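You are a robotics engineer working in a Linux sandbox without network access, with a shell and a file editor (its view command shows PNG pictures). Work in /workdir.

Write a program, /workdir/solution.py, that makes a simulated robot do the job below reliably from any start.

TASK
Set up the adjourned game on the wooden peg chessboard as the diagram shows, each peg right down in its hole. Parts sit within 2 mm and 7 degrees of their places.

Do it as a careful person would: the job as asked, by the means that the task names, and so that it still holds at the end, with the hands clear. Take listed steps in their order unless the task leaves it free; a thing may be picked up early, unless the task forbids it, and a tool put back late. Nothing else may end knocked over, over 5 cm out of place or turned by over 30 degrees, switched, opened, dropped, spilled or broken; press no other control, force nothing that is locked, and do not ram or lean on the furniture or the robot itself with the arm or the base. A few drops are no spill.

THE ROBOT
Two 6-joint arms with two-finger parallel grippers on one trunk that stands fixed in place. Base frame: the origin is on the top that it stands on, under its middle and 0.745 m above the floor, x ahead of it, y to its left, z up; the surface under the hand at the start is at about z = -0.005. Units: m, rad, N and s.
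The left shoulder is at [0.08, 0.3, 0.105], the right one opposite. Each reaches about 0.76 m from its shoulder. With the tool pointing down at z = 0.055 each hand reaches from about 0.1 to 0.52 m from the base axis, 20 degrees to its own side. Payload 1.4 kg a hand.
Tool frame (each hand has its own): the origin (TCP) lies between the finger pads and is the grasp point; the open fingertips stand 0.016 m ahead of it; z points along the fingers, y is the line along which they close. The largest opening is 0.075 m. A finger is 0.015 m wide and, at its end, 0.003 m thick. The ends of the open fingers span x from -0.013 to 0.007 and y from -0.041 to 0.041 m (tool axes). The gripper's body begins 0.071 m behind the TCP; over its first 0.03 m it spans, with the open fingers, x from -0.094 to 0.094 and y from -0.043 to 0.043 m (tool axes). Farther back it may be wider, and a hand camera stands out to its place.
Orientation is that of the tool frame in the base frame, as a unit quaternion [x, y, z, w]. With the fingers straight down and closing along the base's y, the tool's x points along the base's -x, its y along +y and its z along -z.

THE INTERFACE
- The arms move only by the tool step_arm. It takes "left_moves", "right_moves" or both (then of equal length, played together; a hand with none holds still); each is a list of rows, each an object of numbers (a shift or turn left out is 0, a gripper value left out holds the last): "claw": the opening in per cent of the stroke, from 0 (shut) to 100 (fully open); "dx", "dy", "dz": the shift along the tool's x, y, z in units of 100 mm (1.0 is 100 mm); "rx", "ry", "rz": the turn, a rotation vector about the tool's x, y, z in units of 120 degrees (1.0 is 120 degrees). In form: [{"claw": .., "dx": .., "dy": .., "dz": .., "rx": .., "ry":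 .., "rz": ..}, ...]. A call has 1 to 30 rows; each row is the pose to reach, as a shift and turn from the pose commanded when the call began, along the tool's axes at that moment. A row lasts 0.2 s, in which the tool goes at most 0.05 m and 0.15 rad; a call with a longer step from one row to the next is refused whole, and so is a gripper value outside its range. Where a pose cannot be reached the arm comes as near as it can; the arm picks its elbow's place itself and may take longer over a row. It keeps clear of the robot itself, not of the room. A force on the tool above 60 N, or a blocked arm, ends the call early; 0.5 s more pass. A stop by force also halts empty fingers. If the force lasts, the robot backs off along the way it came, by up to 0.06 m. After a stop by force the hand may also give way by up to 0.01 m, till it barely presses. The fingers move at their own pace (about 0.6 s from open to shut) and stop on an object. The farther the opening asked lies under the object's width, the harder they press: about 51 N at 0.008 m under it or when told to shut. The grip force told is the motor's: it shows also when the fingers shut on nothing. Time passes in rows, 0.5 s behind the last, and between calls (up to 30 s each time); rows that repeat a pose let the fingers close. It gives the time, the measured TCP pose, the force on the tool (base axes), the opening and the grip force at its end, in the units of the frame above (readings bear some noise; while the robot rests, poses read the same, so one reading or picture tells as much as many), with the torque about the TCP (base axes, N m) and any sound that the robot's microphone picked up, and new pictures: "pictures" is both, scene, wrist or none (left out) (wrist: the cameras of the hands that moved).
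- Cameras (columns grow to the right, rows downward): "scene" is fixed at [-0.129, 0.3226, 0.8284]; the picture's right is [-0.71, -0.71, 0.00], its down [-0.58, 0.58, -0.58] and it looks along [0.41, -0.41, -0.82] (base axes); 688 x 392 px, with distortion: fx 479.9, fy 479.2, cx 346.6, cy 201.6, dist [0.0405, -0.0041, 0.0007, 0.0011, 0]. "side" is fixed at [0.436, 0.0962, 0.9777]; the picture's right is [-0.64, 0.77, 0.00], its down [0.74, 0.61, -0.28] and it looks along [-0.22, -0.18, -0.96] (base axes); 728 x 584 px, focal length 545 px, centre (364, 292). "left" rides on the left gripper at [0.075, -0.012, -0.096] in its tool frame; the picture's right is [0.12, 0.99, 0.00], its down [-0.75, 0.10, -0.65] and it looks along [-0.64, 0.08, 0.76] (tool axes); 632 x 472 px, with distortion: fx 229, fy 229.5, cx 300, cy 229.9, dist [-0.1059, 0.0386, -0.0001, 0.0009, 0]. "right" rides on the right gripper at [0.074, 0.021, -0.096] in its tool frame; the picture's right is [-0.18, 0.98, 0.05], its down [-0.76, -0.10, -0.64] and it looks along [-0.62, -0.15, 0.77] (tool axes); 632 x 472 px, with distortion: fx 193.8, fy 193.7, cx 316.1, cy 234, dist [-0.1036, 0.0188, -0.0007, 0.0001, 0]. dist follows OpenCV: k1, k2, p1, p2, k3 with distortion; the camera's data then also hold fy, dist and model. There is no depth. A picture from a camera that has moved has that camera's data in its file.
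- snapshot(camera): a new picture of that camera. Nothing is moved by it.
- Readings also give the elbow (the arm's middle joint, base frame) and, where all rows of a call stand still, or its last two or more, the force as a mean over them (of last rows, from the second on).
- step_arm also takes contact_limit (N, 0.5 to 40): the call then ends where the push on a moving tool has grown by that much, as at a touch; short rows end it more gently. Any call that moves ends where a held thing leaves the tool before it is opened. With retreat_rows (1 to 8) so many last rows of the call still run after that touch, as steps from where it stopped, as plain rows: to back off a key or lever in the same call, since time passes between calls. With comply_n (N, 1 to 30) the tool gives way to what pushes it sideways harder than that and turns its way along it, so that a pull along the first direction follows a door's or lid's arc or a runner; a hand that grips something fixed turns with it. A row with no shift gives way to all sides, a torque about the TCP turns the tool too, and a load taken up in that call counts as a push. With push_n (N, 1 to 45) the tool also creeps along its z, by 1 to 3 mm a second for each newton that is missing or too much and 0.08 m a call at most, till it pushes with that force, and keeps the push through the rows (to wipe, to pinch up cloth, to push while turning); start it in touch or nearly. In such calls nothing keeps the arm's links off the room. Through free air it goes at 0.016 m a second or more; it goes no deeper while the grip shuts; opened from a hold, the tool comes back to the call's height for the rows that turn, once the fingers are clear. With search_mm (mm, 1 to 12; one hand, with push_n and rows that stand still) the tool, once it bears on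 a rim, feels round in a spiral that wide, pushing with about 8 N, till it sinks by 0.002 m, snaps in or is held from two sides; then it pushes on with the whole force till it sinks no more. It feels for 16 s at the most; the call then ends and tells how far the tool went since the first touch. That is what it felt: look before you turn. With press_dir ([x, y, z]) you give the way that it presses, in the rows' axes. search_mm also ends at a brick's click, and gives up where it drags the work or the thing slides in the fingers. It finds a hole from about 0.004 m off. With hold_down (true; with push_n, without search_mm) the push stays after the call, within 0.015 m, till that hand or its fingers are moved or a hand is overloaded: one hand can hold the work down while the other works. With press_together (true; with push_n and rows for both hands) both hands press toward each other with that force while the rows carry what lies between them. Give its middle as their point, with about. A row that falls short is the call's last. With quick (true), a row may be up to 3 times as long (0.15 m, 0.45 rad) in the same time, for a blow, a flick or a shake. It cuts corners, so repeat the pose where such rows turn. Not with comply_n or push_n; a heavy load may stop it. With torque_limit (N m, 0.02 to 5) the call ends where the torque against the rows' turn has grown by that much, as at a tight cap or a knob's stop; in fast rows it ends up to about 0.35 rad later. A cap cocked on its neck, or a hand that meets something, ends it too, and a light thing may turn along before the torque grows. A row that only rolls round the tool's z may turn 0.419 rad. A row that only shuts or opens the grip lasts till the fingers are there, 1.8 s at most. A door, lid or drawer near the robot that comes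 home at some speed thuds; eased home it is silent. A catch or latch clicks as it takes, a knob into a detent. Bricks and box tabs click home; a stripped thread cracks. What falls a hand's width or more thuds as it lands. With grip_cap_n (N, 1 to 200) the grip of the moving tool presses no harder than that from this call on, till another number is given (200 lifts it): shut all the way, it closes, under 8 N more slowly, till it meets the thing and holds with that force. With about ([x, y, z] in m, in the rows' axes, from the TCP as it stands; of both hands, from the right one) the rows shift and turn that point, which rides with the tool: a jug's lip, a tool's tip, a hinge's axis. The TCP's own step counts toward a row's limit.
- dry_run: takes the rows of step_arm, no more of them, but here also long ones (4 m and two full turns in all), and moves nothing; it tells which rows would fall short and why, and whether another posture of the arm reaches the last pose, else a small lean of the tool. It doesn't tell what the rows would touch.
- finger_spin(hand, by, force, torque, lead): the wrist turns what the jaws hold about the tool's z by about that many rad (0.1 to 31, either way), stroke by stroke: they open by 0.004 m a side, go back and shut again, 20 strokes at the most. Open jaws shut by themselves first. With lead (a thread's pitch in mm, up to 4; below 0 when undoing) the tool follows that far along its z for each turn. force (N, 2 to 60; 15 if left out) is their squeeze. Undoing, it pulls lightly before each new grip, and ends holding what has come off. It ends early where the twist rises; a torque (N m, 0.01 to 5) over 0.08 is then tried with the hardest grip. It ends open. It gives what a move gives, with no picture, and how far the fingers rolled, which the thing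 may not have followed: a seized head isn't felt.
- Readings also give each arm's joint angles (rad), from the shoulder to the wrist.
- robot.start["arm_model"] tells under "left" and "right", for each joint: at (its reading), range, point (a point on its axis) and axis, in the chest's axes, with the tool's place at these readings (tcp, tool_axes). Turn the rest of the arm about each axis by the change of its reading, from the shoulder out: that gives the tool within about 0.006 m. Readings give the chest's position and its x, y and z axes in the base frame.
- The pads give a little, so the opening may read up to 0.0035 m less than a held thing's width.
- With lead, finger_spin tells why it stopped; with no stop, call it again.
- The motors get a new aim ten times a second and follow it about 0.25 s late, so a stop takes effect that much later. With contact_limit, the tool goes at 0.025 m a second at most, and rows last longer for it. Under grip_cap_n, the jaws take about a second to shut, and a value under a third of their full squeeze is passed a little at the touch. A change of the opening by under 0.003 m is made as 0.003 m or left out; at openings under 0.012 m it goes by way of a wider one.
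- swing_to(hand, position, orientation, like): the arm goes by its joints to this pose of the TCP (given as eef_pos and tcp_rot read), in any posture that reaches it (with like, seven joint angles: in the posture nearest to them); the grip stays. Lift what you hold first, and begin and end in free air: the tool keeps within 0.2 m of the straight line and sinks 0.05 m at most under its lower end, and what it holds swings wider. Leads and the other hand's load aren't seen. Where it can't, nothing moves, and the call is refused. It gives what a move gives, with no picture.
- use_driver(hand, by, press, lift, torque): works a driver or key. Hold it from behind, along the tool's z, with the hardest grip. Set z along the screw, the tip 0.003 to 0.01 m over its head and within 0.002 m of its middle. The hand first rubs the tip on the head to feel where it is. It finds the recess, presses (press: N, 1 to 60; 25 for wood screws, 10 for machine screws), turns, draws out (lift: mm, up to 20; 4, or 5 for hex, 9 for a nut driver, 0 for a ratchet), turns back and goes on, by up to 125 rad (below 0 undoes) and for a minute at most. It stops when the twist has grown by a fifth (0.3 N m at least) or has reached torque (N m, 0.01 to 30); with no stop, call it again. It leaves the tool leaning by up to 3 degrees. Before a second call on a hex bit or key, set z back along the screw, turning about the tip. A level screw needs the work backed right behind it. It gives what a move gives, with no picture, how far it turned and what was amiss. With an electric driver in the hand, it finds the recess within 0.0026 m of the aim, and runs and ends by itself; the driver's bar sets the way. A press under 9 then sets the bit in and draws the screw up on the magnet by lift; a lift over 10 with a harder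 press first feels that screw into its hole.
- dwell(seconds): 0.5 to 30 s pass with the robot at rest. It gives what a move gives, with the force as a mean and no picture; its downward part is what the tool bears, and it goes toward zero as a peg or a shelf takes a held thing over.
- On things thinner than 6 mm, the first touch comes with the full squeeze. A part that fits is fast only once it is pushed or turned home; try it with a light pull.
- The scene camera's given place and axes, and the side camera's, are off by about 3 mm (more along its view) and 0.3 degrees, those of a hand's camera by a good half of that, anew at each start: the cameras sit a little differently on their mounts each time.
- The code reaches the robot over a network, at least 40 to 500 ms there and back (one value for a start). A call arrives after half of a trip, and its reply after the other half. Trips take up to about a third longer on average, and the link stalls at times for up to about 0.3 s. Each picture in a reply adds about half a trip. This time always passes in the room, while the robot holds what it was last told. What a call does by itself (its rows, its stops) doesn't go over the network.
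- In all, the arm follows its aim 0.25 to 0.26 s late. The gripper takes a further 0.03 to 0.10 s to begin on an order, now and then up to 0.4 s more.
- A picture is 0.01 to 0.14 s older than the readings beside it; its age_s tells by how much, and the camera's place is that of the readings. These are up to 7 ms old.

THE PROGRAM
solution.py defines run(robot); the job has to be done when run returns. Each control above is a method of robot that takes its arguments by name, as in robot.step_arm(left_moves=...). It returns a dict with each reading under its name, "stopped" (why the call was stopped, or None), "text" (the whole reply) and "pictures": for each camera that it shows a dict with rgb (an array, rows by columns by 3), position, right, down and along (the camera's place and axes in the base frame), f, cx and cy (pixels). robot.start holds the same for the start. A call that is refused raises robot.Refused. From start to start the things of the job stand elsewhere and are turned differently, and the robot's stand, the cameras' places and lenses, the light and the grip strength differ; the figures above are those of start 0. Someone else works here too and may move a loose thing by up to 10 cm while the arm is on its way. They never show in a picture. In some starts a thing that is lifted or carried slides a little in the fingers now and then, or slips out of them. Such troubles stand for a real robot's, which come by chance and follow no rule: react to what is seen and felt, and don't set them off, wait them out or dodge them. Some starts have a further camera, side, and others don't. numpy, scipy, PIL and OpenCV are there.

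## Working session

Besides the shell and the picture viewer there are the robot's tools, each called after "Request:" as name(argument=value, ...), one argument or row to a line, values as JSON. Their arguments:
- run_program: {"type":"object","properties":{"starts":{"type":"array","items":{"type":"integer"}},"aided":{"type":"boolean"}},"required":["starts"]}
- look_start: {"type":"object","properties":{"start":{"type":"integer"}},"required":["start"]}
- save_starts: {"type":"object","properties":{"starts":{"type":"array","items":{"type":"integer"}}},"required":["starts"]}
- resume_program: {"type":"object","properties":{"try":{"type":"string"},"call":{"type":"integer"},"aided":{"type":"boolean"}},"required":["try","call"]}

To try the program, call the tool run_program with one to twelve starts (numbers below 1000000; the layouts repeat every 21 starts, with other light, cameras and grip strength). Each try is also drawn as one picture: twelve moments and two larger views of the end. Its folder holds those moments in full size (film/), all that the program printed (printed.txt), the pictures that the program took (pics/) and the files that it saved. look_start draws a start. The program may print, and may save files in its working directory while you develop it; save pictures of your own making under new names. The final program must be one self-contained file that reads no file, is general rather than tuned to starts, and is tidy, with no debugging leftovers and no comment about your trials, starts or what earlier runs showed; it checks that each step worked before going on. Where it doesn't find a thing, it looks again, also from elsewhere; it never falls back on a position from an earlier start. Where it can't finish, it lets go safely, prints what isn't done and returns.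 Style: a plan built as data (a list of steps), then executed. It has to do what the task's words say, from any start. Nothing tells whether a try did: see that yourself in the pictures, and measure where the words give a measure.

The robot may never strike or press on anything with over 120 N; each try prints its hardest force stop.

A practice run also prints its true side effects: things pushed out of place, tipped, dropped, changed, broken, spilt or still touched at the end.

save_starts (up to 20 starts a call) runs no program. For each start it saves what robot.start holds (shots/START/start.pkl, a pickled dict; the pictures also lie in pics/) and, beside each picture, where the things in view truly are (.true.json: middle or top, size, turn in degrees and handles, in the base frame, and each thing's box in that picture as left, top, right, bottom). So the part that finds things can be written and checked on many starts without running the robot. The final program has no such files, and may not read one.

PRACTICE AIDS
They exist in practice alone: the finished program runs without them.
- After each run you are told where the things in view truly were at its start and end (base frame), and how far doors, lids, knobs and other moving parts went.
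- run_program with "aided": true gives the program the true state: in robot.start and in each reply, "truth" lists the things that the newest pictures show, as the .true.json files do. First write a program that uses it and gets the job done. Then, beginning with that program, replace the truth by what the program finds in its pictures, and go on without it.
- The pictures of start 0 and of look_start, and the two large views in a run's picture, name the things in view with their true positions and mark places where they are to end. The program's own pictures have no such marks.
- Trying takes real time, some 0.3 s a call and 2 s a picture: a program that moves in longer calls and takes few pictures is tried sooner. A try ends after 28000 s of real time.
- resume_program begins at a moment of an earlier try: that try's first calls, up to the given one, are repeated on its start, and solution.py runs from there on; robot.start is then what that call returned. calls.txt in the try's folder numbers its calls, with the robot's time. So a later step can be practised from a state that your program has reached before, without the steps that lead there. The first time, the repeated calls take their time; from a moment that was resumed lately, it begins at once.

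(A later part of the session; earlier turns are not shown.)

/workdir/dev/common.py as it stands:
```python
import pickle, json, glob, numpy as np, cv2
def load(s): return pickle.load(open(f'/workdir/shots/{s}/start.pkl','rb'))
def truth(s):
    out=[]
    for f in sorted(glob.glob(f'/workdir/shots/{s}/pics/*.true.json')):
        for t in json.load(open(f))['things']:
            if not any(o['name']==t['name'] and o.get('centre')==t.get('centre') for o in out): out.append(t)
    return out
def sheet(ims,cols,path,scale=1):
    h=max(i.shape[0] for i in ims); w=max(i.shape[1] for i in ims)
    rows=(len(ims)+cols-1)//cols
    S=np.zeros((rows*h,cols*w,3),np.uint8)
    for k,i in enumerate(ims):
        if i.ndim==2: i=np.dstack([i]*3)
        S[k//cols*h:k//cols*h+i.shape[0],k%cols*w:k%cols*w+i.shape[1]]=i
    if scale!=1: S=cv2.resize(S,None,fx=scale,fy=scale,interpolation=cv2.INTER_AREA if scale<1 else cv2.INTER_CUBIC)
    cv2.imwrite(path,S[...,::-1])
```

```bash
cd /workdir/dev; cat > a.py <<'E'
from common import *
for s in [0,21,42,1,22,8,29,50,20,1000,1001,5003,77777,500000,999999]:
    d=load(s); T=truth(s)
    print('==',s,s%21,len(T),[ (c,np.round(p['position'],2).tolist(),p['f']) for c,p in d['pictures'].items()], d['right_eef_pos'])
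    for t in T[:3]:
        print('   ',[v for k,v in t.items() if k!='box'])
ims=[]
for s,c in [(0,'left'),(8,'left'),(8,'right'),(14,'right')]:
    ims.append(load(s)['pictures'][c]['rgb'][::-1,::-1])
sheet(ims,2,'/workdir/v/a.png',1.4)
E
python3 a.py
```

```text
== 0 0 16 [('scene', [-0.13, 0.32, 0.83], 479.9), ('right', [0.33, -0.28, 0.22], 193.8), ('left', [0.32, 0.28, 0.21], 229.0), ('side', [0.44, 0.1, 0.98], 545.3)] [0.3978, -0.2945, 0.1203]
    ['wooden peg chessboard', [0.334, -0.044, 0.006], [0.236, 0.236, 0.022], -90.0, 0, [-0.005, 0.017]]
    ['cream peg king', [0.129, 0.223, 0.003], [0.02, 0.02, 0.064], 7.0, 94, [-0.013, 0.019]]
    ['cream peg queen', [0.177, -0.125, 0.004], [0.02, 0.02, 0.057], -157.0, 93, [-0.01, 0.017]]
== 21 0 16 [('scene', [-0.15, 0.3, 0.82], 497.8), ('right', [0.32, -0.28, 0.22], 172.3), ('left', [0.32, 0.28, 0.21], 214.8), ('side', [0.46, 0.16, 0.96], 552.0)] [0.3979, -0.2943, 0.1202]
    ['wooden peg chessboard', [0.334, -0.044, 0.006], [0.236, 0.236, 0.022], -90.0, 0, [-0.005, 0.017]]
    ['cream peg king', [0.134, 0.222, 0.003], [0.02, 0.02, 0.064], 9.0, 94, [-0.011, 0.018]]
    ['cream peg queen', [0.178, -0.126, 0.004], [0.02, 0.02, 0.057], -158.0, 93, [-0.01, 0.017]]
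== 42 0 16 [('scene', [-0.12, 0.28, 0.86], 494.9), ('right', [0.32, -0.27, 0.22], 222.5), ('left', [0.32, 0.28, 0.22], 231.9), ('side', [0.2, 0.12, 1.35], 802.3)] [0.3977, -0.2944, 0.1201]
    ['wooden peg chessboard', [0.334, -0.044, 0.006], [0.236, 0.236, 0.022], -90.0, 0, [-0.005, 0.017]]
    ['cream peg king', [0.134, 0.223, 0.003], [0.02, 0.02, 0.064], 9.0, 94, [-0.011, 0.018]]
    ['cream peg queen', [0.177, -0.123, 0.004], [0.02, 0.02, 0.057], -158.0, 93, [-0.01, 0.017]]
== 1 1 16 [('scene', [0.14, 0.6, 0.72], 441.6), ('right', [0.32, -0.28, 0.22], 245.7), ('left', [0.31, 0.28, 0.21], 290.0), ('side', [0.23, -0.22, 1.4], 802.3)] [0.3982, -0.2947, 0.1198]
    ['wooden peg chessboard', [0.309, -0.137, 0.008], [0.236, 0.236, 0.022], -90.0, 0, [-0.003, 0.019]]
    ['cream peg king', [0.146, -0.199, 0.005], [0.02, 0.02, 0.064], -143.0, 94, [-0.01, 0.019]]
    ['cream peg queen', [0.423, 0.067, 0.005], [0.02, 0.02, 0.057], -13.0, 93, [-0.009, 0.019]]
== 22 1 16 [('scene', [-0.11, 1.16, 1.16], 535.0), ('right', [0.32, -0.29, 0.22], 232.0), ('left', [0.31, 0.28, 0.21], 199.4), ('side', [0.05, -0.31, 1.01], 547.3)] [0.3983, -0.2949, 0.1198]
    ['wooden peg chessboard', [0.309, -0.137, 0.008], [0.236, 0.236, 0.022], -90.0, 0, [-0.003, 0.019]]
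    ['cream peg king', [0.148, -0.201, 0.005], [0.02, 0.02, 0.064], -142.0, 94, [-0.01, 0.019]]
    ['cream peg queen', [0.41, 0.07, 0.005], [0.02, 0.02, 0.057], -5.0, 93, [-0.009, 0.019]]
== 8 8 16 [('scene', [-0.1, 0.39, 0.83], 551.2), ('right', [0.33, -0.28, 0.22], 222.2), ('left', [0.32, 0.28, 0.22], 206.3), ('side', [-0.07, 0.04, 1.33], 802.3)] [0.3972, -0.2948, 0.1207]
    ['wooden peg chessboard', [0.273, -0.022, 0.008], [0.236, 0.236, 0.022], 8.0, 0, [-0.003, 0.019]]
    ['cream peg king', [0.445, -0.011, 0.005], [0.02, 0.02, 0.064], -30.0, 94, [-0.009, 0.02]]
    ['cream peg queen', [0.447, 0.184, 0.006], [0.02, 0.02, 0.057], 90.0, 93, [-0.008, 0.02]]
== 29 8 16 [('scene', [0.61, 0.29, 0.86], 365.7), ('right', [0.32, -0.27, 0.22], 223.1), ('left', [0.32, 0.28, 0.23], 179.2), ('side', [-0.1, -0.01, 0.95], 664.1)] [0.3973, -0.2945, 0.121]
    ['wooden peg chessboard', [0.273, -0.022, 0.008], [0.236, 0.236, 0.022], 8.0, 0, [-0.003, 0.019]]
    ['cream peg king', [0.442, -0.016, 0.005], [0.02, 0.02, 0.064], -30.0, 94, [-0.009, 0.02]]
    ['cream peg queen', [0.447, 0.184, 0.006], [0.02, 0.02, 0.057], 90.0, 93, [-0.008, 0.02]]
== 50 8 16 [('scene', [-0.33, 0.69, 0.93], 524.4), ('right', [0.32, -0.28, 0.22], 232.6), ('left', [0.32, 0.28, 0.22], 180.8), ('side', [-0.03, 0.12, 0.96], 627.2)] [0.3972, -0.2946, 0.1209]
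    ['wooden peg chessboard', [0.273, -0.022, 0.008], [0.236, 0.236, 0.022], 8.0, 0, [-0.003, 0.019]]
    ['cream peg king', [0.442, -0.015, 0.005], [0.02, 0.02, 0.064], -30.0, 94, [-0.009, 0.02]]
    ['cream peg queen', [0.444, 0.184, 0.006], [0.02, 0.02, 0.057], 90.0, 93, [-0.008, 0.02]]
== 20 20 16 [('scene', [-0.1, -0.0, 0.62], 250.0), ('right', [0.31, -0.28, 0.22], 191.5), ('left', [0.32, 0.28, 0.21], 192.6), ('side', [0.28, 0.17, 1.06], 555.0)] [0.3972, -0.2947, 0.1213]
    ['wooden peg chessboard', [0.343, -0.096, 0.01], [0.236, 0.236, 0.022], -97.0, 0, [-0.001, 0.021]]
    ['cream peg king', [0.127, 0.183, 0.008], [0.02, 0.02, 0.064], -116.0, 94, [-0.007, 0.022]]
    ['cream peg queen', [0.239, 0.164, 0.008], [0.02, 0.02, 0.057], 155.0, 93, [-0.006, 0.022]]
== 1000 13 16 [('scene', [-0.21, 0.47, 0.77], 494.9), ('right', [0.32, -0.28, 0.22], 192.1), ('left', [0.32, 0.28, 0.21], 194.7), ('side', [0.1, 0.02, 1.05], 642.0)] [0.3981, -0.295, 0.12]
    ['wooden peg chessboard', [0.338, -0.057, 0.004], [0.236, 0.236, 0.022], -91.0, 0, [-0.007, 0.015]]
    ['cream peg king', [0.316, 0.076, 0.013], [0.02, 0.02, 0.064], -19.0, 59, [-0.015, 0.04]]
    ['cream peg queen', [0.171, -0.005, 0.001], [0.02, 0.02, 0.057], -11.0, 93, [-0.013, 0.015]]
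== 1001 14 16 [('scene', [0.22, 0.48, 0.87], 377.9), ('right', [0.32, -0.28, 0.23], 157.6), ('left', [0.32, 0.28, 0.22], 214.7), ('side', [-0.14, -0.51, 1.35], 694.8)] [0.398, -0.2949, 0.1277]
    ['wooden peg chessboard', [0.333, -0.18, 0.003], [0.236, 0.236, 0.022], -82.0, 0, [-0.008, 0.014]]
    ['cream peg king', [0.317, 0.08, 0.001], [0.02, 0.02, 0.064], -81.0, 94, [-0.014, 0.015]]
    ['cream peg queen', [0.082, -0.073, 0.001], [0.02, 0.02, 0.057], -147.0, 93, [-0.013, 0.015]]
== 5003 5 16 [('scene', [-0.26, 0.81, 1.04], 529.7), ('right', [0.32, -0.28, 0.22], 317.7), ('left', [0.32, 0.28, 0.21], 203.7), ('side', [-0.02, -0.05, 1.07], 598.0)] [0.3992, -0.295, 0.1196]
    ['wooden peg chessboard', [0.345, 0.01, 0.005], [0.236, 0.236, 0.022], -90.0, 0, [-0.006, 0.016]]
    ['cream peg king', [0.303, 0.272, 0.002], [0.02, 0.02, 0.064], -77.0, 94, [-0.012, 0.016]]
    ['cream peg queen', [0.498, 0.288, 0.002], [0.02, 0.02, 0.057], -104.0, 93, [-0.011, 0.016]]
== 77777 14 16 [('scene', [-0.2, -0.67, 0.82], 376.5), ('right', [0.32, -0.28, 0.23], 249.0), ('left', [0.31, 0.28, 0.22], 208.0), ('side', [-0.18, 0.19, 1.35], 802.3)] [0.398, -0.2951, 0.1278]
    ['wooden peg chessboard', [0.333, -0.18, 0.003], [0.236, 0.236, 0.022], -82.0, 0, [-0.008, 0.014]]
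    ['cream peg king', [0.314, 0.08, 0.001], [0.02, 0.02, 0.064], -81.0, 94, [-0.014, 0.015]]
    ['cream peg queen', [0.079, -0.069, 0.001], [0.02, 0.02, 0.057], -147.0, 93, [-0.013, 0.015]]
== 500000 11 16 [('scene', [0.0, 0.72, 1.01], 540.3), ('right', [0.32, -0.28, 0.22], 188.9), ('left', [0.32, 0.28, 0.21], 234.8), ('side', [0.09, 0.11, 0.95], 658.5)] [0.3988, -0.2947, 0.12]
    ['wooden peg chessboard', [0.342, -0.045, 0.005], [0.236, 0.236, 0.022], -90.0, 0, [-0.006, 0.016]]
    ['cream peg king', [0.13, 0.123, 0.002], [0.02, 0.02, 0.064], -40.0, 94, [-0.012, 0.016]]
    ['cream peg queen', [0.379, 0.222, 0.003], [0.02, 0.02, 0.057], -13.0, 93, [-0.013, 0.018]]
== 999999 0 16 [('scene', [-0.06, -0.51, 0.8], 410.1), ('right', [0.32, -0.28, 0.22], 207.7), ('left', [0.31, 0.28, 0.21], 212.4), ('side', [-0.35, 0.81, 1.37], 802.3)] [0.3979, -0.2944, 0.1201]
    ['wooden peg chessboard', [0.334, -0.044, 0.006], [0.236, 0.236, 0.022], -90.0, 0, [-0.005, 0.017]]
    ['cream peg king', [0.134, 0.221, 0.003], [0.02, 0.02, 0.064], 8.0, 94, [-0.011, 0.018]]
    ['cream peg queen', [0.178, -0.126, 0.004], [0.02, 0.02, 0.057], -158.0, 93, [-0.01, 0.017]]
```

View /workdir/v/a.png

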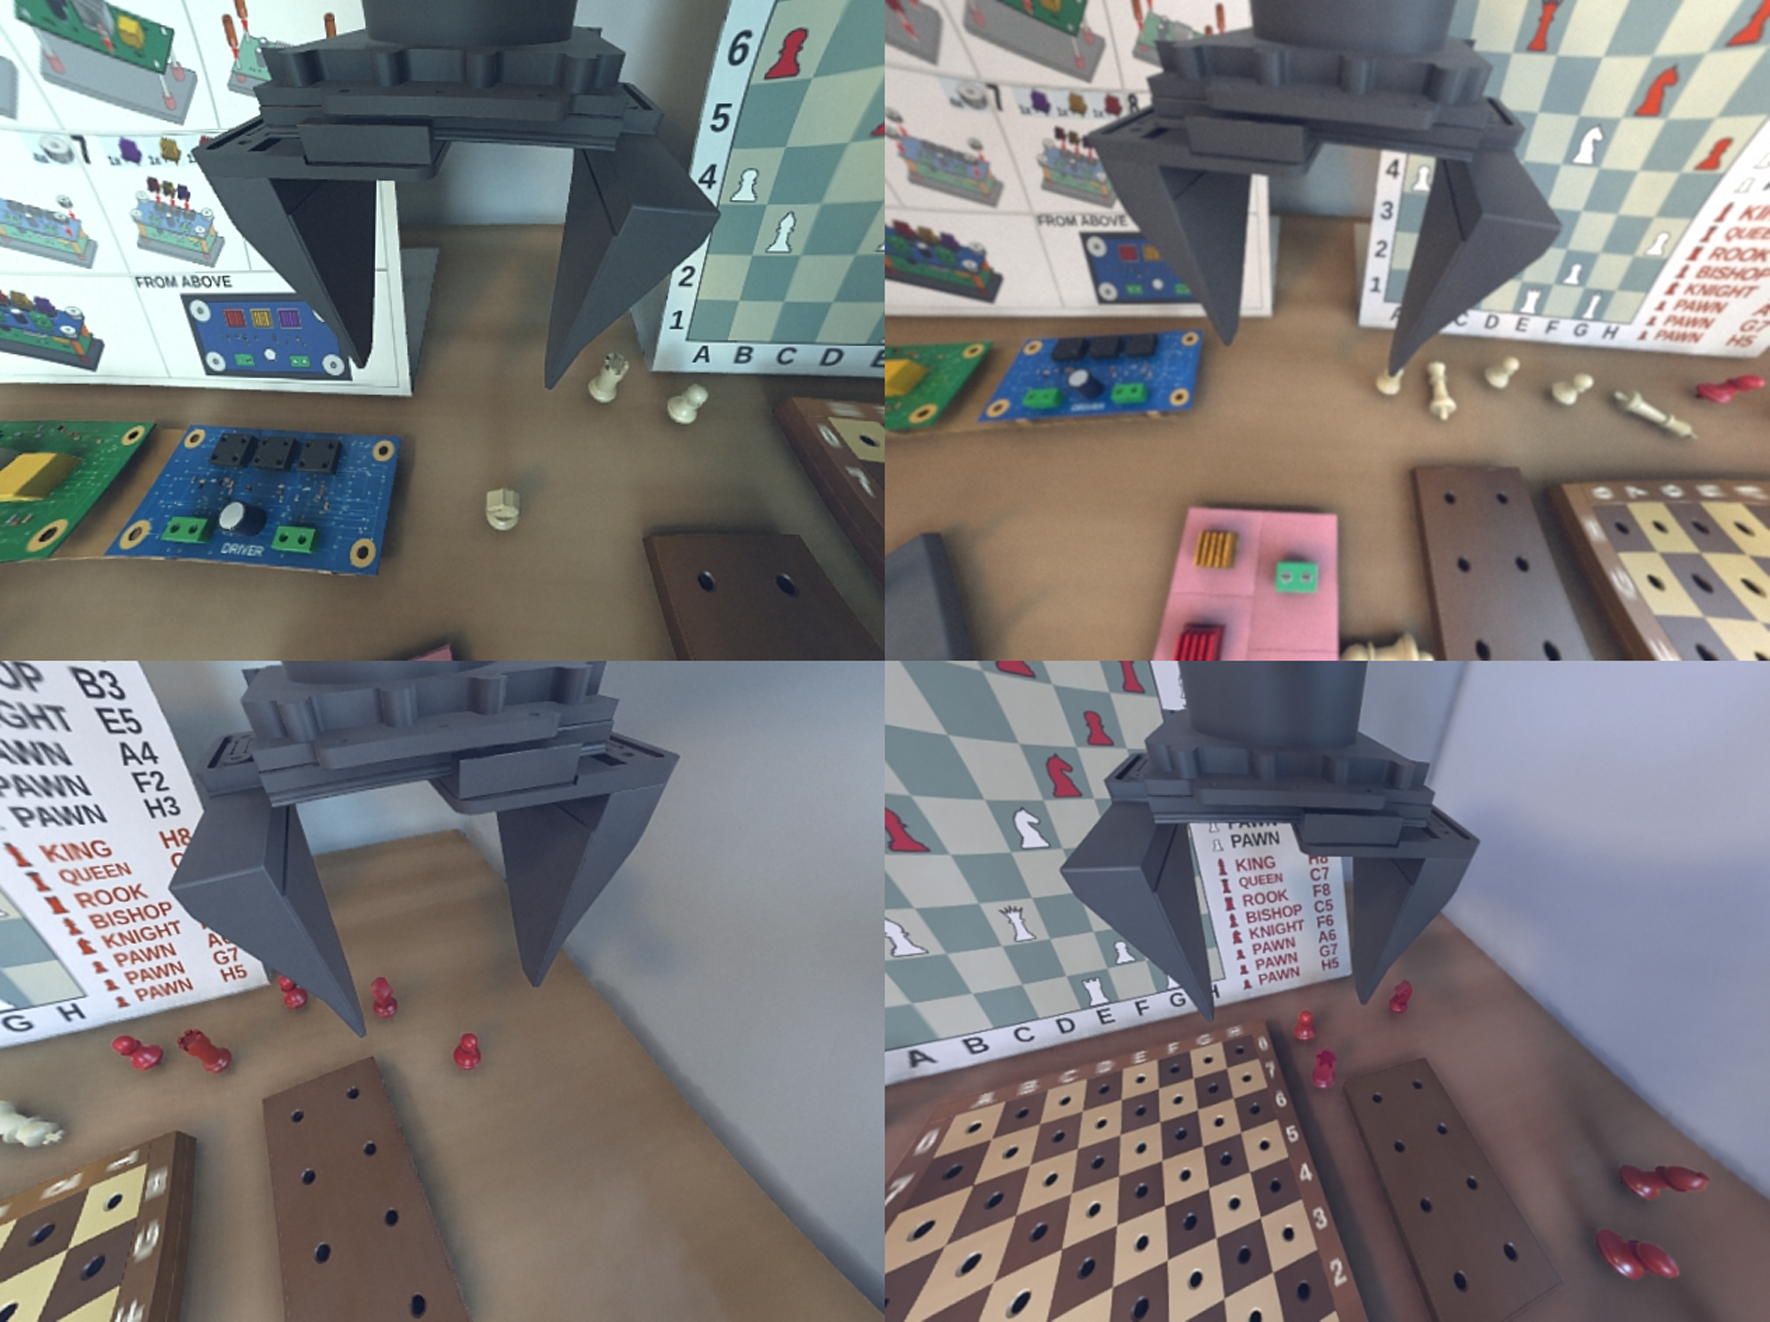

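```bash
cd /workdir; cat > solution.py <<'E'
import numpy as np, pickle, time, os
from scipy.spatial.transform import Rotation as Rot
LOG=[]
def run(robot):
    print(os.getcwd(), os.cpu_count(), [a for a in dir(robot) if not a.startswith('_')])
    def call(name,show=False,**k):
        t=time.time()
        try: r=getattr(robot,name)(**k)
        except robot.Refused as e:
            print('REFUSED',name,e); return None
        LOG.append((name,k,r))
        if show: print(name, r['text'], list(r.keys()))
        elif 'right_eef_pos' in r: print(name,round(time.time()-t,1),r['time_s'],r['right_eef_pos'],r['right_tcp_rot'],r['right_force'],r['right_joint angles'],r['stopped'])
        return r
    def ori(yaw,tilt=0,side=0):
        return (Rot.from_euler('z',yaw,degrees=True)*Rot.from_quat([0,1,0,0])*Rot.from_euler('YX',[tilt,side],degrees=True)).as_quat().tolist()
    LOG.append(('start',{},robot.start))
    call('step_arm',True,right_moves=[{}])
    call('dry_run',True,right_moves=[{'dz':-2.0},{'dz':-0.1}])
    call('swing_to',True,hand='right',position=[0.33,-0.12,0.12],orientation=ori(30))
    call('snapshot',True,camera='right')
    call('step_arm',right_moves=[{}]*3)
    for ax in ['dx','dy','dz']:
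        for s in [1,-1]:
            print(ax,s)
            for i in range(6): call('step_arm',right_moves=[{ax:0.015*s}])
    rng=np.random.default_rng(0)
    for i in range(26):
        p=[rng.uniform(.27,.40),rng.uniform(-.14,.04),rng.uniform(.07,.12)]
        az=np.degrees(np.arctan2(p[1]+.3,p[0]-.06))
        o=(az+rng.uniform(-90,90),rng.uniform(-10,30),rng.uniform(-20,20))
        print('goal',np.round(p,4),np.round(ori(*o),3))
        if call('swing_to',hand='right',position=p,orientation=ori(*o)):
            call('snapshot',camera='right')
    pickle.dump(LOG,open('log.pkl','wb'))
E
```

```text
(no output)
```

Request:
run_program(
  starts=[0],
  aided=true,
)

```text
start 0: the program ran to its end; ended at 49 s after 80 calls; force stops 0; side effects: none; picture: runs/004_start0/film.png
truly, at the start (base frame, m): wooden peg chessboard middle [0.334, -0.044, 0.006], turned -90.0 degrees; cream peg king middle [0.129, 0.223, 0.003], turned 7.0 degrees; cream peg queen middle [0.177, -0.125, 0.004], turned -157.0 degrees; cream peg rook middle [0.452, 0.202, 0.018], turned -31.0 degrees; cream peg bishop middle [0.226, 0.149, 0.026], turned -133.0 degrees; cream peg knight middle [0.363, 0.27, 0.019], turned 94.0 degrees; cream peg pawn middle [0.077, 0.032, 0.015], turned 67.0 degrees; cream peg pawn middle [0.44, 0.148, 0.015], turned -176.0 degrees; cream peg pawn middle [0.269, 0.19, 0.015], turned -134.0 degrees; red peg king middle [0.321, -0.34, 0.003], turned -169.0 degrees; red peg queen middle [0.139, 0.065, 0.004], turned 84.0 degrees; red peg rook middle [0.17, -0.306, 0.018], turned 75.0 degrees; red peg bishop middle [0.267, -0.322, 0.021], turned -1.0 degrees; red peg knight middle [0.44, -0.214, 0.019], turned 40.0 degrees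; red peg pawn middle [0.372, -0.309, 0.015], turned 6.0 degrees; red peg pawn middle [0.237, -0.304, 0.003], turned 1.0 degrees
truly, at the end (base frame, m): wooden peg chessboard middle [0.334, -0.044, 0.006], turned -89.0 degrees; cream peg king middle [0.129, 0.223, 0.003], turned 7.0 degrees; cream peg queen middle [0.177, -0.125, 0.004], turned -157.0 degrees; cream peg rook middle [0.452, 0.202, 0.018], turned -31.0 degrees; cream peg bishop middle [0.226, 0.149, 0.026], turned -133.0 degrees; cream peg knight middle [0.363, 0.27, 0.019], turned 94.0 degrees; cream peg pawn middle [0.077, 0.032, 0.015], turned 67.0 degrees; cream peg pawn middle [0.44, 0.148, 0.015], turned -176.0 degrees; cream peg pawn middle [0.269, 0.19, 0.015], turned -134.0 degrees; red peg king middle [0.321, -0.34, 0.003], turned -169.0 degrees; red peg queen middle [0.139, 0.065, 0.004], turned 84.0 degrees; red peg rook middle [0.17, -0.306, 0.018], turned 75.0 degrees; red peg bishop middle [0.267, -0.322, 0.021], turned -1.0 degrees; red peg knight middle [0.44, -0.214, 0.019], turned 40.0 degrees; red peg pawn middle [0.372, -0.309, 0.015], turned 6.0 degrees; red peg pawn middle [0.237, -0.304, 0.003], turned 1.0 degrees
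 -0.061  0.011]
swing_to 0.6 39.2 [0.3232, -0.1043, 0.0716] [-0.433, 0.899, -0.06, 0.002] [2.3, 1.6, 0.6] [0.723, 0.419, 0.0, 1.541, 1.21, 1.688, -0.175] None
goal [0.2959 0.0296 0.0883] [ 0.122  0.973 -0.127 -0.15 ]
REFUSED swing_to it found no way there; nothing moved
goal [0.3272 0.0318 0.095 ] [-0.337  0.917 -0.202 -0.065]
REFUSED swing_to it found no way there; nothing moved
goal [ 0.3934 -0.0572  0.1079] [-0.312  0.94  -0.124 -0.062]
REFUSED swing_to it found no way there; nothing moved
goal [ 0.3239 -0.0078  0.1056] [-0.884  0.458  0.005  0.092]
swing_to 0.6 40.6 [0.323, -0.0129, 0.0973] [0.883, -0.463, -0.006, -0.077] [1.2, 1.3, -0.4] [0.922, 0.361, 0.0, 1.503, 1.127, 1.534, -1.253] None
goal [0.3906 0.0342 0.0707] [-0.809  0.51  -0.292 -0.015]
swing_to 0.6 42.0 [0.392, 0.0335, 0.0746] [0.809, -0.512, 0.289, 0.011] [-1.3, -3.1, -0.8] [1.049, 0.972, 0.0, 0.791, 1.431, 2.155, -0.949] None
goal [0.2893 0.0351 0.1145] [-0.827  0.549 -0.016 -0.122]
REFUSED swing_to it found no way there; nothing moved
goal [0.3742 0.0262 0.0833] [-0.45   0.878 -0.163  0.007]
REFUSED swing_to it found no way there; nothing moved
goal [ 0.2753 -0.0082  0.1007] [ 0.289  0.929  0.203 -0.11 ]
swing_to 0.8 43.7 [0.2753, -0.008, 0.097] [0.284, 0.932, 0.195, -0.111] [1.5, 1.2, -0.2] [0.642, 0.202, 0.0, 1.841, 0.899, 1.161, 1.276] None
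goal [ 0.3685 -0.0477  0.1165] [ 0.351  0.902  0.206 -0.142]
swing_to 0.5 44.8 [0.3676, -0.049, 0.117] [0.352, 0.902, 0.208, -0.136] [-1.3, -0.3, -1.1] [0.393, 0.415, 0.0, 1.503, 1.122, 1.079, 1.162] None
goal [ 0.3148 -0.0625  0.1183] [-0.453  0.887  0.079 -0.044]
swing_to 0.7 46.2 [0.3145, -0.0626, 0.1198] [-0.448, 0.889, 0.084, -0.039] [-1.2, 0.1, -1.1] [0.695, 0.506, 0.0, 1.218, 1.456, 1.389, -0.244] None
goal [ 0.3855 -0.0993  0.0762] [ 0.054  0.992 -0.012 -0.118]
REFUSED swing_to it found no way there; nothing moved
goal [ 0.3753 -0.0391  0.0844] [-0.212  0.956 -0.083 -0.184]
REFUSED swing_to it found no way there; nothing moved
goal [ 0.3947 -0.0735  0.0976] [-0.395  0.887  0.02  -0.238]
REFUSED swing_to it found no way there; nothing moved
goal [0.3228 0.0238 0.0722] [-0.811  0.57  -0.113  0.06 ]
swing_to 0.6 47.5 [0.3214, 0.0261, 0.0786] [0.81, -0.573, 0.107, -0.069] [-0.1, 0.5, 0.6] [1.063, 0.571, 0.0, 1.314, 1.141, 1.798, -0.859] None
goal [ 0.2713 -0.0743  0.0739] [-0.603  0.794 -0.061  0.036]
swing_to 0.5 48.6 [0.2719, -0.0742, 0.0728] [-0.608, 0.79, -0.067, 0.033] [0.9, 1.1, 0.4] [0.946, 0.286, 0.0, 1.717, 1.114, 1.717, -0.368] None
```

```bash
cd /workdir/runs/004_start0; ls . pics | head -30; head -150 printed.txt | cut -c1-190 | grep -v "^left_\|^chest"; head -5 calls.txt
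```

```text
.:
calls.txt
film
film.png
log.pkl
pics
printed.txt
solution.py

pics:
000_left.json
000_left.png
000_right.json
000_right.png
000_scene.json
000_scene.png
000_side.json
000_side.png
004_right.json
004_right.png
052_right.json
052_right.png
054_right.json
054_right.png
058_right.json
058_right.png
060_right.json
060_right.png
063_right.json
063_right.png
/workdir/runs/004_start0 2 ['Refused', 'start']
step_arm time_s: 0.8
right_eef_pos: [0.3979, -0.2942, 0.1203]
right_tcp_rot: [0.001, 1.0, 0.006, -0.012]
right_force: [0.6, 0.3, -0.2]
right_mean force: [-0.16, 0.24, -0.02]
right_torque: [0.0, 0.01, -0.02]
right_grip_width: 0.0749
right_grip_force: 0.0
right_joint angles: [0.01, 0.456, 0.0, 1.288, 1.424, 1.559, 0.012]
right_elbow: [0.196, -0.2989, 0.3421]
right joints allow a turn about the tool's z of: [2.094, -2.094]
dry_run right hand would fall short: row 1, 2 (row 1: joint 4 at its end (1 is at the shoulder); short by 0.175 m and 0.0 rad; another posture of the arm reaches the last pose) ['stopped', '
swing_to time_s: 2.0
right_eef_pos: [0.3307, -0.1188, 0.1173]
right_tcp_rot: [-0.262, 0.965, 0.001, -0.004]
right_force: [2.0, 1.5, 1.3]
right_torque: [0.01, 0.03, 0.01]
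right_grip_width: 0.0749
right_grip_force: 0.1
right_joint angles: [0.581, 0.386, 0.0, 1.395, 1.368, 1.566, 0.051]
right_elbow: [0.1602, -0.234, 0.35]
snapshot taken ['stopped', 'text', 'taken', 'truth', 'pictures']
step_arm 0.5 3.2 [0.3301, -0.1183, 0.1171] [-0.263, 0.965, 0.001, -0.006] [1.2, 1.0, -0.4] [0.581, 0.387, 0.0, 1.395, 1.37, 1.566, 0.051] None
dx 1
step_arm 0.4 4.0 [0.3282, -0.1193, 0.1162] [-0.263, 0.965, 0.0, -0.007] [1.5, 1.6, -0.6] [0.583, 0.382, 0.0, 1.407, 1.368, 1.566, 0.051] None
step_arm 0.4 4.8 [0.3282, -0.1195, 0.1161] [-0.263, 0.965, 0.0, -0.008] [1.5, 0.1, 0.1] [0.581, 0.382, 0.0, 1.407, 1.368, 1.566, 0.051] None
step_arm 0.4 5.7 [0.3266, -0.1208, 0.1168] [-0.262, 0.965, 0.001, -0.008] [1.7, 1.0, 0.6] [0.581, 0.375, 0.0, 1.414, 1.368, 1.566, 0.051] None
step_arm 0.7 6.4 [0.3244, -0.1222, 0.1169] [-0.262, 0.965, 0.0, -0.009] [1.4, 0.1, -0.2] [0.581, 0.367, 0.0, 1.424, 1.367, 1.566, 0.051] None
step_arm 0.4 7.2 [0.3227, -0.1234, 0.1172] [-0.262, 0.965, 0.0, -0.009] [0.7, 0.2, -0.5] [0.581, 0.358, 0.0, 1.435, 1.367, 1.566, 0.051] None
step_arm 0.4 8.0 [0.322, -0.124, 0.1169] [-0.262, 0.965, 0.0, -0.009] [1.1, 1.2, 0.4] [0.581, 0.354, 0.0, 1.442, 1.363, 1.566, 0.051] None
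dx -1
step_arm 0.3 8.7 [0.3221, -0.1241, 0.1168] [-0.262, 0.965, 0.0, -0.01] [0.8, 1.0, -0.3] [0.581, 0.354, 0.0, 1.442, 1.363, 1.566, 0.051] None
step_arm 0.4 9.5 [0.322, -0.124, 0.1168] [-0.262, 0.965, 0.0, -0.01] [-0.7, -0.4, -0.1] [0.581, 0.356, 0.0, 1.442, 1.365, 1.566, 0.051] None
step_arm 0.4 10.3 [0.3231, -0.1232, 0.1183] [-0.262, 0.965, 0.001, -0.007] [-0.7, -1.4, 0.3] [0.581, 0.356, 0.0, 1.435, 1.365, 1.566, 0.051] None
step_arm 0.4 11.0 [0.325, -0.1224, 0.1199] [-0.262, 0.965, 0.002, -0.003] [-0.9, -0.1, -0.8] [0.581, 0.356, 0.0, 1.424, 1.365, 1.566, 0.051] None
step_arm 0.6 11.8 [0.3251, -0.1209, 0.1208] [-0.263, 0.965, 0.002, -0.002] [-1.5, -2.5, -0.9] [0.583, 0.356, 0.0, 1.421, 1.367, 1.566, 0.051] None
step_arm 0.4 12.6 [0.3283, -0.1198, 0.1217] [-0.262, 0.965, 0.004, 0.002] [-1.5, -1.0, -1.1] [0.581, 0.363, 0.0, 1.407, 1.365, 1.566, 0.051] None
dy 1
step_arm 0.4 13.4 [0.3277, -0.1186, 0.1217] [-0.263, 0.965, 0.004, 0.002] [-0.8, -1.0, -0.8] [0.585, 0.363, 0.0, 1.407, 1.365, 1.566, 0.054] None
step_arm 0.3 14.2 [0.3274, -0.1184, 0.1217] [-0.261, 0.965, 0.004, 0.002] [-0.9, -0.6, -0.2] [0.586, 0.363, 0.0, 1.407, 1.367, 1.566, 0.056] None
step_arm 0.4 14.9 [0.3273, -0.1175, 0.1217] [-0.26, 0.965, 0.004, 0.002] [-0.8, -0.8, -1.1] [0.586, 0.365, 0.0, 1.405, 1.365, 1.566, 0.059] None
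step_arm 0.4 15.7 [0.3267, -0.1164, 0.1217] [-0.26, 0.965, 0.004, 0.002] [-1.0, -0.5, -0.9] [0.592, 0.365, 0.0, 1.405, 1.365, 1.564, 0.063] None
step_arm 0.4 16.5 [0.3259, -0.115, 0.1217] [-0.26, 0.965, 0.004, 0.002] [-1.8, -1.4, -0.7] [0.595, 0.365, 0.0, 1.405, 1.365, 1.564, 0.068] None
step_arm 0.6 17.2 [0.3252, -0.1139, 0.1217] [-0.26, 0.965, 0.004, 0.002] [-0.8, -0.9, -0.4] [0.599, 0.365, 0.0, 1.405, 1.365, 1.564, 0.072] None
dy -1
step_arm 0.4 18.0 [0.3256, -0.1141, 0.1216] [-0.26, 0.965, 0.004, 0.002] [-1.8, -0.6, 0.0] [0.597, 0.365, 0.0, 1.405, 1.365, 1.564, 0.072] None
step_arm 0.4 18.9 [0.326, -0.1149, 0.1216] [-0.26, 0.966, 0.004, 0.003] [-0.7, -0.4, -0.5] [0.595, 0.363, 0.0, 1.405, 1.365, 1.564, 0.07] None
step_arm 0.4 19.7 [0.3262, -0.1152, 0.1216] [-0.259, 0.966, 0.004, 0.003] [0.7, -0.7, 0.4] [0.595, 0.365, 0.0, 1.405, 1.365, 1.564, 0.07] None
step_arm 0.4 20.5 [0.3264, -0.1156, 0.1217] [-0.259, 0.966, 0.004, 0.003] [-1.3, -0.1, 0.0] [0.593, 0.365, 0.0, 1.405, 1.365, 1.566, 0.07] None
step_arm 0.4 21.2 [0.3266, -0.116, 0.1217] [-0.258, 0.966, 0.004, 0.002] [-0.8, -0.9, -0.6] [0.592, 0.365, 0.0, 1.405, 1.365, 1.566, 0.07] None
step_arm 0.4 22.0 [0.3276, -0.1172, 0.1217] [-0.257, 0.966, 0.004, 0.002] [-1.4, -0.4, 0.1] [0.586, 0.365, 0.0, 1.405, 1.365, 1.566, 0.068] None
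dz 1
step_arm 0.6 22.8 [0.3277, -0.1171, 0.1217] [-0.257, 0.966, 0.004, 0.003] [-0.7, -0.1, 0.5] [0.586, 0.365, 0.0, 1.405, 1.363, 1.566, 0.068] None
step_arm 0.4 23.5 [0.3277, -0.1171, 0.1217] [-0.257, 0.966, 0.004, 0.003] [-0.4, 0.0, 1.3] [0.586, 0.363, 0.0, 1.405, 1.363, 1.566, 0.068] None
step_arm 0.4 24.3 [0.3275, -0.1172, 0.1209] [-0.257, 0.966, 0.004, 0.002] [-0.1, 0.1, 1.0] [0.586, 0.365, 0.0, 1.408, 1.361, 1.566, 0.068] None
step_arm 0.4 25.1 [0.3274, -0.1181, 0.1182] [-0.257, 0.966, 0.004, 0.002] [0.8, 0.9, 0.7] [0.585, 0.363, 0.0, 1.421, 1.353, 1.566, 0.066] None
step_arm 0.4 25.8 [0.3274, -0.1181, 0.1161] [-0.257, 0.966, 0.004, 0.001] [0.1, 1.3, 0.8] [0.585, 0.365, 0.0, 1.428, 1.346, 1.566, 0.066] None
step_arm 0.4 26.6 [0.327, -0.1184, 0.1137] [-0.257, 0.966, 0.003, 0.0] [0.4, 0.1, 0.5] [0.585, 0.365, 0.0, 1.436, 1.339, 1.566, 0.066] None
dz -1
step_arm 0.4 27.4 [0.327, -0.1185, 0.1137] [-0.257, 0.966, 0.003, 0.0] [-0.5, 0.8, -1.1] [0.585, 0.363, 0.0, 1.436, 1.339, 1.566, 0.066] None
step_arm 0.6 28.1 [0.3268, -0.1186, 0.1138] [-0.257, 0.966, 0.003, -0.001] [-0.5, -0.3, -0.8] [0.585, 0.363, 0.0, 1.436, 1.34, 1.566, 0.066] None
step_arm 0.4 28.9 [0.3269, -0.1183, 0.1148] [-0.257, 0.966, 0.004, 0.0] [-1.0, 0.1, 0.3] [0.585, 0.365, 0.0, 1.433, 1.342, 1.566, 0.066] None
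step_arm 0.3 29.7 [0.3271, -0.1184, 0.1156] [-0.257, 0.966, 0.004, 0.0] [-0.9, -0.6, -1.3] [0.585, 0.363, 0.0, 1.429, 1.346, 1.566, 0.066] None
step_arm 0.4 30.4 [0.3286, -0.1179, 0.1191] [-0.257, 0.966, 0.004, 0.003] [-1.4, -0.6, -0.9] [0.585, 0.365, 0.0, 1.415, 1.353, 1.566, 0.065] None
step_arm 0.4 31.2 [0.3277, -0.1185, 0.1192] [-0.257, 0.966, 0.004, 0.002] [0.6, -0.3, -0.1] [0.585, 0.365, 0.0, 1.415, 1.358, 1.566, 0.065] None
goal [ 0.3528 -0.0914  0.072 ] [ 0.397  0.886 -0.043 -0.235]
REFUSED swing_to it found no way there; nothing moved
goal [ 0.3489 -0.0087  0.0972] [-0.835  0.487 -0.09  -0.241]
REFUSED swing_to it found no way there; nothing moved
goal [ 0.3815 -0.134   0.1065] [ 0.259  0.942  0.043 -0.208]
REFUSED swing_to it found no way there; nothing moved
goal [ 0.309  -0.0639  0.0714] [ 0.199  0.968 -0.019 -0.154]
swing_to 0.6 32.5 [0.3086, -0.064, 0.0734] [0.191, 0.971, -0.017, -0.145] [-2.2, -0.6, 0.3] [0.571, 0.585, 0.0, 1.354, 1.436, 1.396, 0.937] None
goal [ 0.35   -0.0709  0.1199] [-0.879  0.45  -0.158 -0.024]
swing_to 0.8 34.1 [0.3497, -0.0712, 0.1146] [0.877, -0.454, 0.151, 0.031] [0.2, -0.3, -0.7] [0.916, 0.393, 0.0, 1.478, 1.279, 1.88, -1.267] None
goal [ 0.3595 -0.07    0.0768] [-0.616  0.779 -0.008 -0.116]
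REFUSED swing_to it found no way there; nothing moved
goal [0.3332 0.0201 0.1167] [-0.199  0.972  0.037 -0.122]
REFUSED swing_to it found no way there; nothing moved
goal [ 0.3473 -0.0792  0.0896] [-0.807  0.589 -0.019  0.039]
swing_to 0.5 35.2 [0.3476, -0.0793, 0.0864] [0.81, -0.585, 0.023, -0.03] [0.5, 1.7, 0.3] [0.78, 0.358, 0.0, 1.559, 1.159, 1.607, -1.112] None
goal [0.2809 0.0099 0.1094] [-0.031  0.965  0.135 -0.224]
swing_to 0.7 36.7 [0.2783, 0.0086, 0.1094] [-0.036, 0.966, 0.139, -0.213] [-2.9, -1.4, -0.1] [0.693, 0.689, 0.0, 1.121, 1.518, 1.087, 0.571] None
goal [ 0.3137 -0.1129  0.0925] [-0.698  0.699  0.115 -0.105]
swing_to 0.7 38.1 [0.3144, -0.1091, 0.0891] [-0.696, 0.699, 0.12, -0.107] [3.2, 2.0, 0.3] [0.648, 0.52, 0.0, 1.349, 1.52, 1.365, -0.946] None
goal [ 0.3226 -0.1043  0.0745] [-0.432  0.9   -0.061  0.011]
swing_to 0.6 39.2 [0.3232, -0.1043, 0.0716] [-0.433, 0.899, -0.06, 0.002] [2.3, 1.6, 0.6] [0.723, 0.419, 0.0, 1.541, 1.21, 1.688, -0.175] None
goal [0.2959 0.0296 0.0883] [ 0.122  0.973 -0.127 -0.15 ]
REFUSED swing_to it found no way there; nothing moved
goal [0.3272 0.0318 0.095 ] [-0.337  0.917 -0.202 -0.065]
REFUSED swing_to it found no way there; nothing moved
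goal [ 0.3934 -0.0572  0.1079] [-0.312  0.94  -0.124 -0.062]
REFUSED swing_to it found no way there; nothing moved
goal [ 0.3239 -0.0078  0.1056] [-0.884  0.458  0.005  0.092]
swing_to 0.6 40.6 [0.323, -0.0129, 0.0973] [0.883, -0.463, -0.006, -0.077] [1.2, 1.3, -0.4] [0.922, 0.361, 0.0, 1.503, 1.127, 1.534, -1.253] None
goal [0.3906 0.0342 0.0707] [-0.809  0.51  -0.292 -0.015]
swing_to 0.6 42.0 [0.392, 0.0335, 0.0746] [0.809, -0.512, 0.289, 0.011] [-1.3, -3.1, -0.8] [1.049, 0.972, 0.0, 0.791, 1.431, 2.155, -0.949] None
goal [0.2893 0.0351 0.1145] [-0.827  0.549 -0.016 -0.122]
REFUSED swing_to it found no way there; nothing moved
goal [0.3742 0.0262 0.0833] [-0.45   0.878 -0.163  0.007]
REFUSED swing_to it found no way there; nothing moved
goal [ 0.2753 -0.0082  0.1007] [ 0.289  0.929  0.203 -0.11 ]
swing_to 0.8 43.7 [0.2753, -0.008, 0.097] [0.284, 0.932, 0.195, -0.111] [1.5, 1.2, -0.2] [0.642, 0.202, 0.0, 1.841, 0.899, 1.161, 1.276] None
goal [ 0.3685 -0.0477  0.1165] [ 0.351  0.902  0.206 -0.142]
swing_to 0.5 44.8 [0.3676, -0.049, 0.117] [0.352, 0.902, 0.208, -0.136] [-1.3, -0.3, -1.1] [0.393, 0.415, 0.0, 1.503, 1.122, 1.079, 1.162] None
goal [ 0.3148 -0.0625  0.1183] [-0.453  0.887  0.079 -0.044]
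swing_to 0.7 46.2 [0.3145, -0.0626, 0.1198] [-0.448, 0.889, 0.084, -0.039] [-1.2, 0.1, -1.1] [0.695, 0.506, 0.0, 1.218, 1.456, 1.389, -0.244] None
goal [ 0.3855 -0.0993  0.0762] [ 0.054  0.992 -0.012 -0.118]
REFUSED swing_to it found no way there; nothing moved
goal [ 0.3753 -0.0391  0.0844] [-0.212  0.956 -0.083 -0.184]
REFUSED swing_to it found no way there; nothing moved
goal [ 0.3947 -0.0735  0.0976] [-0.395  0.887  0.02  -0.238]
REFUSED swing_to it found no way there; nothing moved
goal [0.3228 0.0238 0.0722] [-0.811  0.57  -0.113  0.06 ]
swing_to 0.6 47.5 [0.3214, 0.0261, 0.0786] [0.81, -0.573, 0.107, -0.069] [-0.1, 0.5, 0.6] [1.063, 0.571, 0.0, 1.314, 1.141, 1.798, -0.859] None
goal [ 0.2713 -0.0743  0.0739] [-0.603  0.794 -0.061  0.036]
swing_to 0.5 48.6 [0.2719, -0.0742, 0.0728] [-0.608, 0.79, -0.067, 0.033] [0.9, 1.1, 0.4] [0.946, 0.286, 0.0, 1.717, 1.114, 1.717, -0.368] None
1 0.8 s step_arm
2 0.8 s dry_run
3 2.0 s swing_to
4 2.0 s snapshot
5 3.2 s step_arm
```

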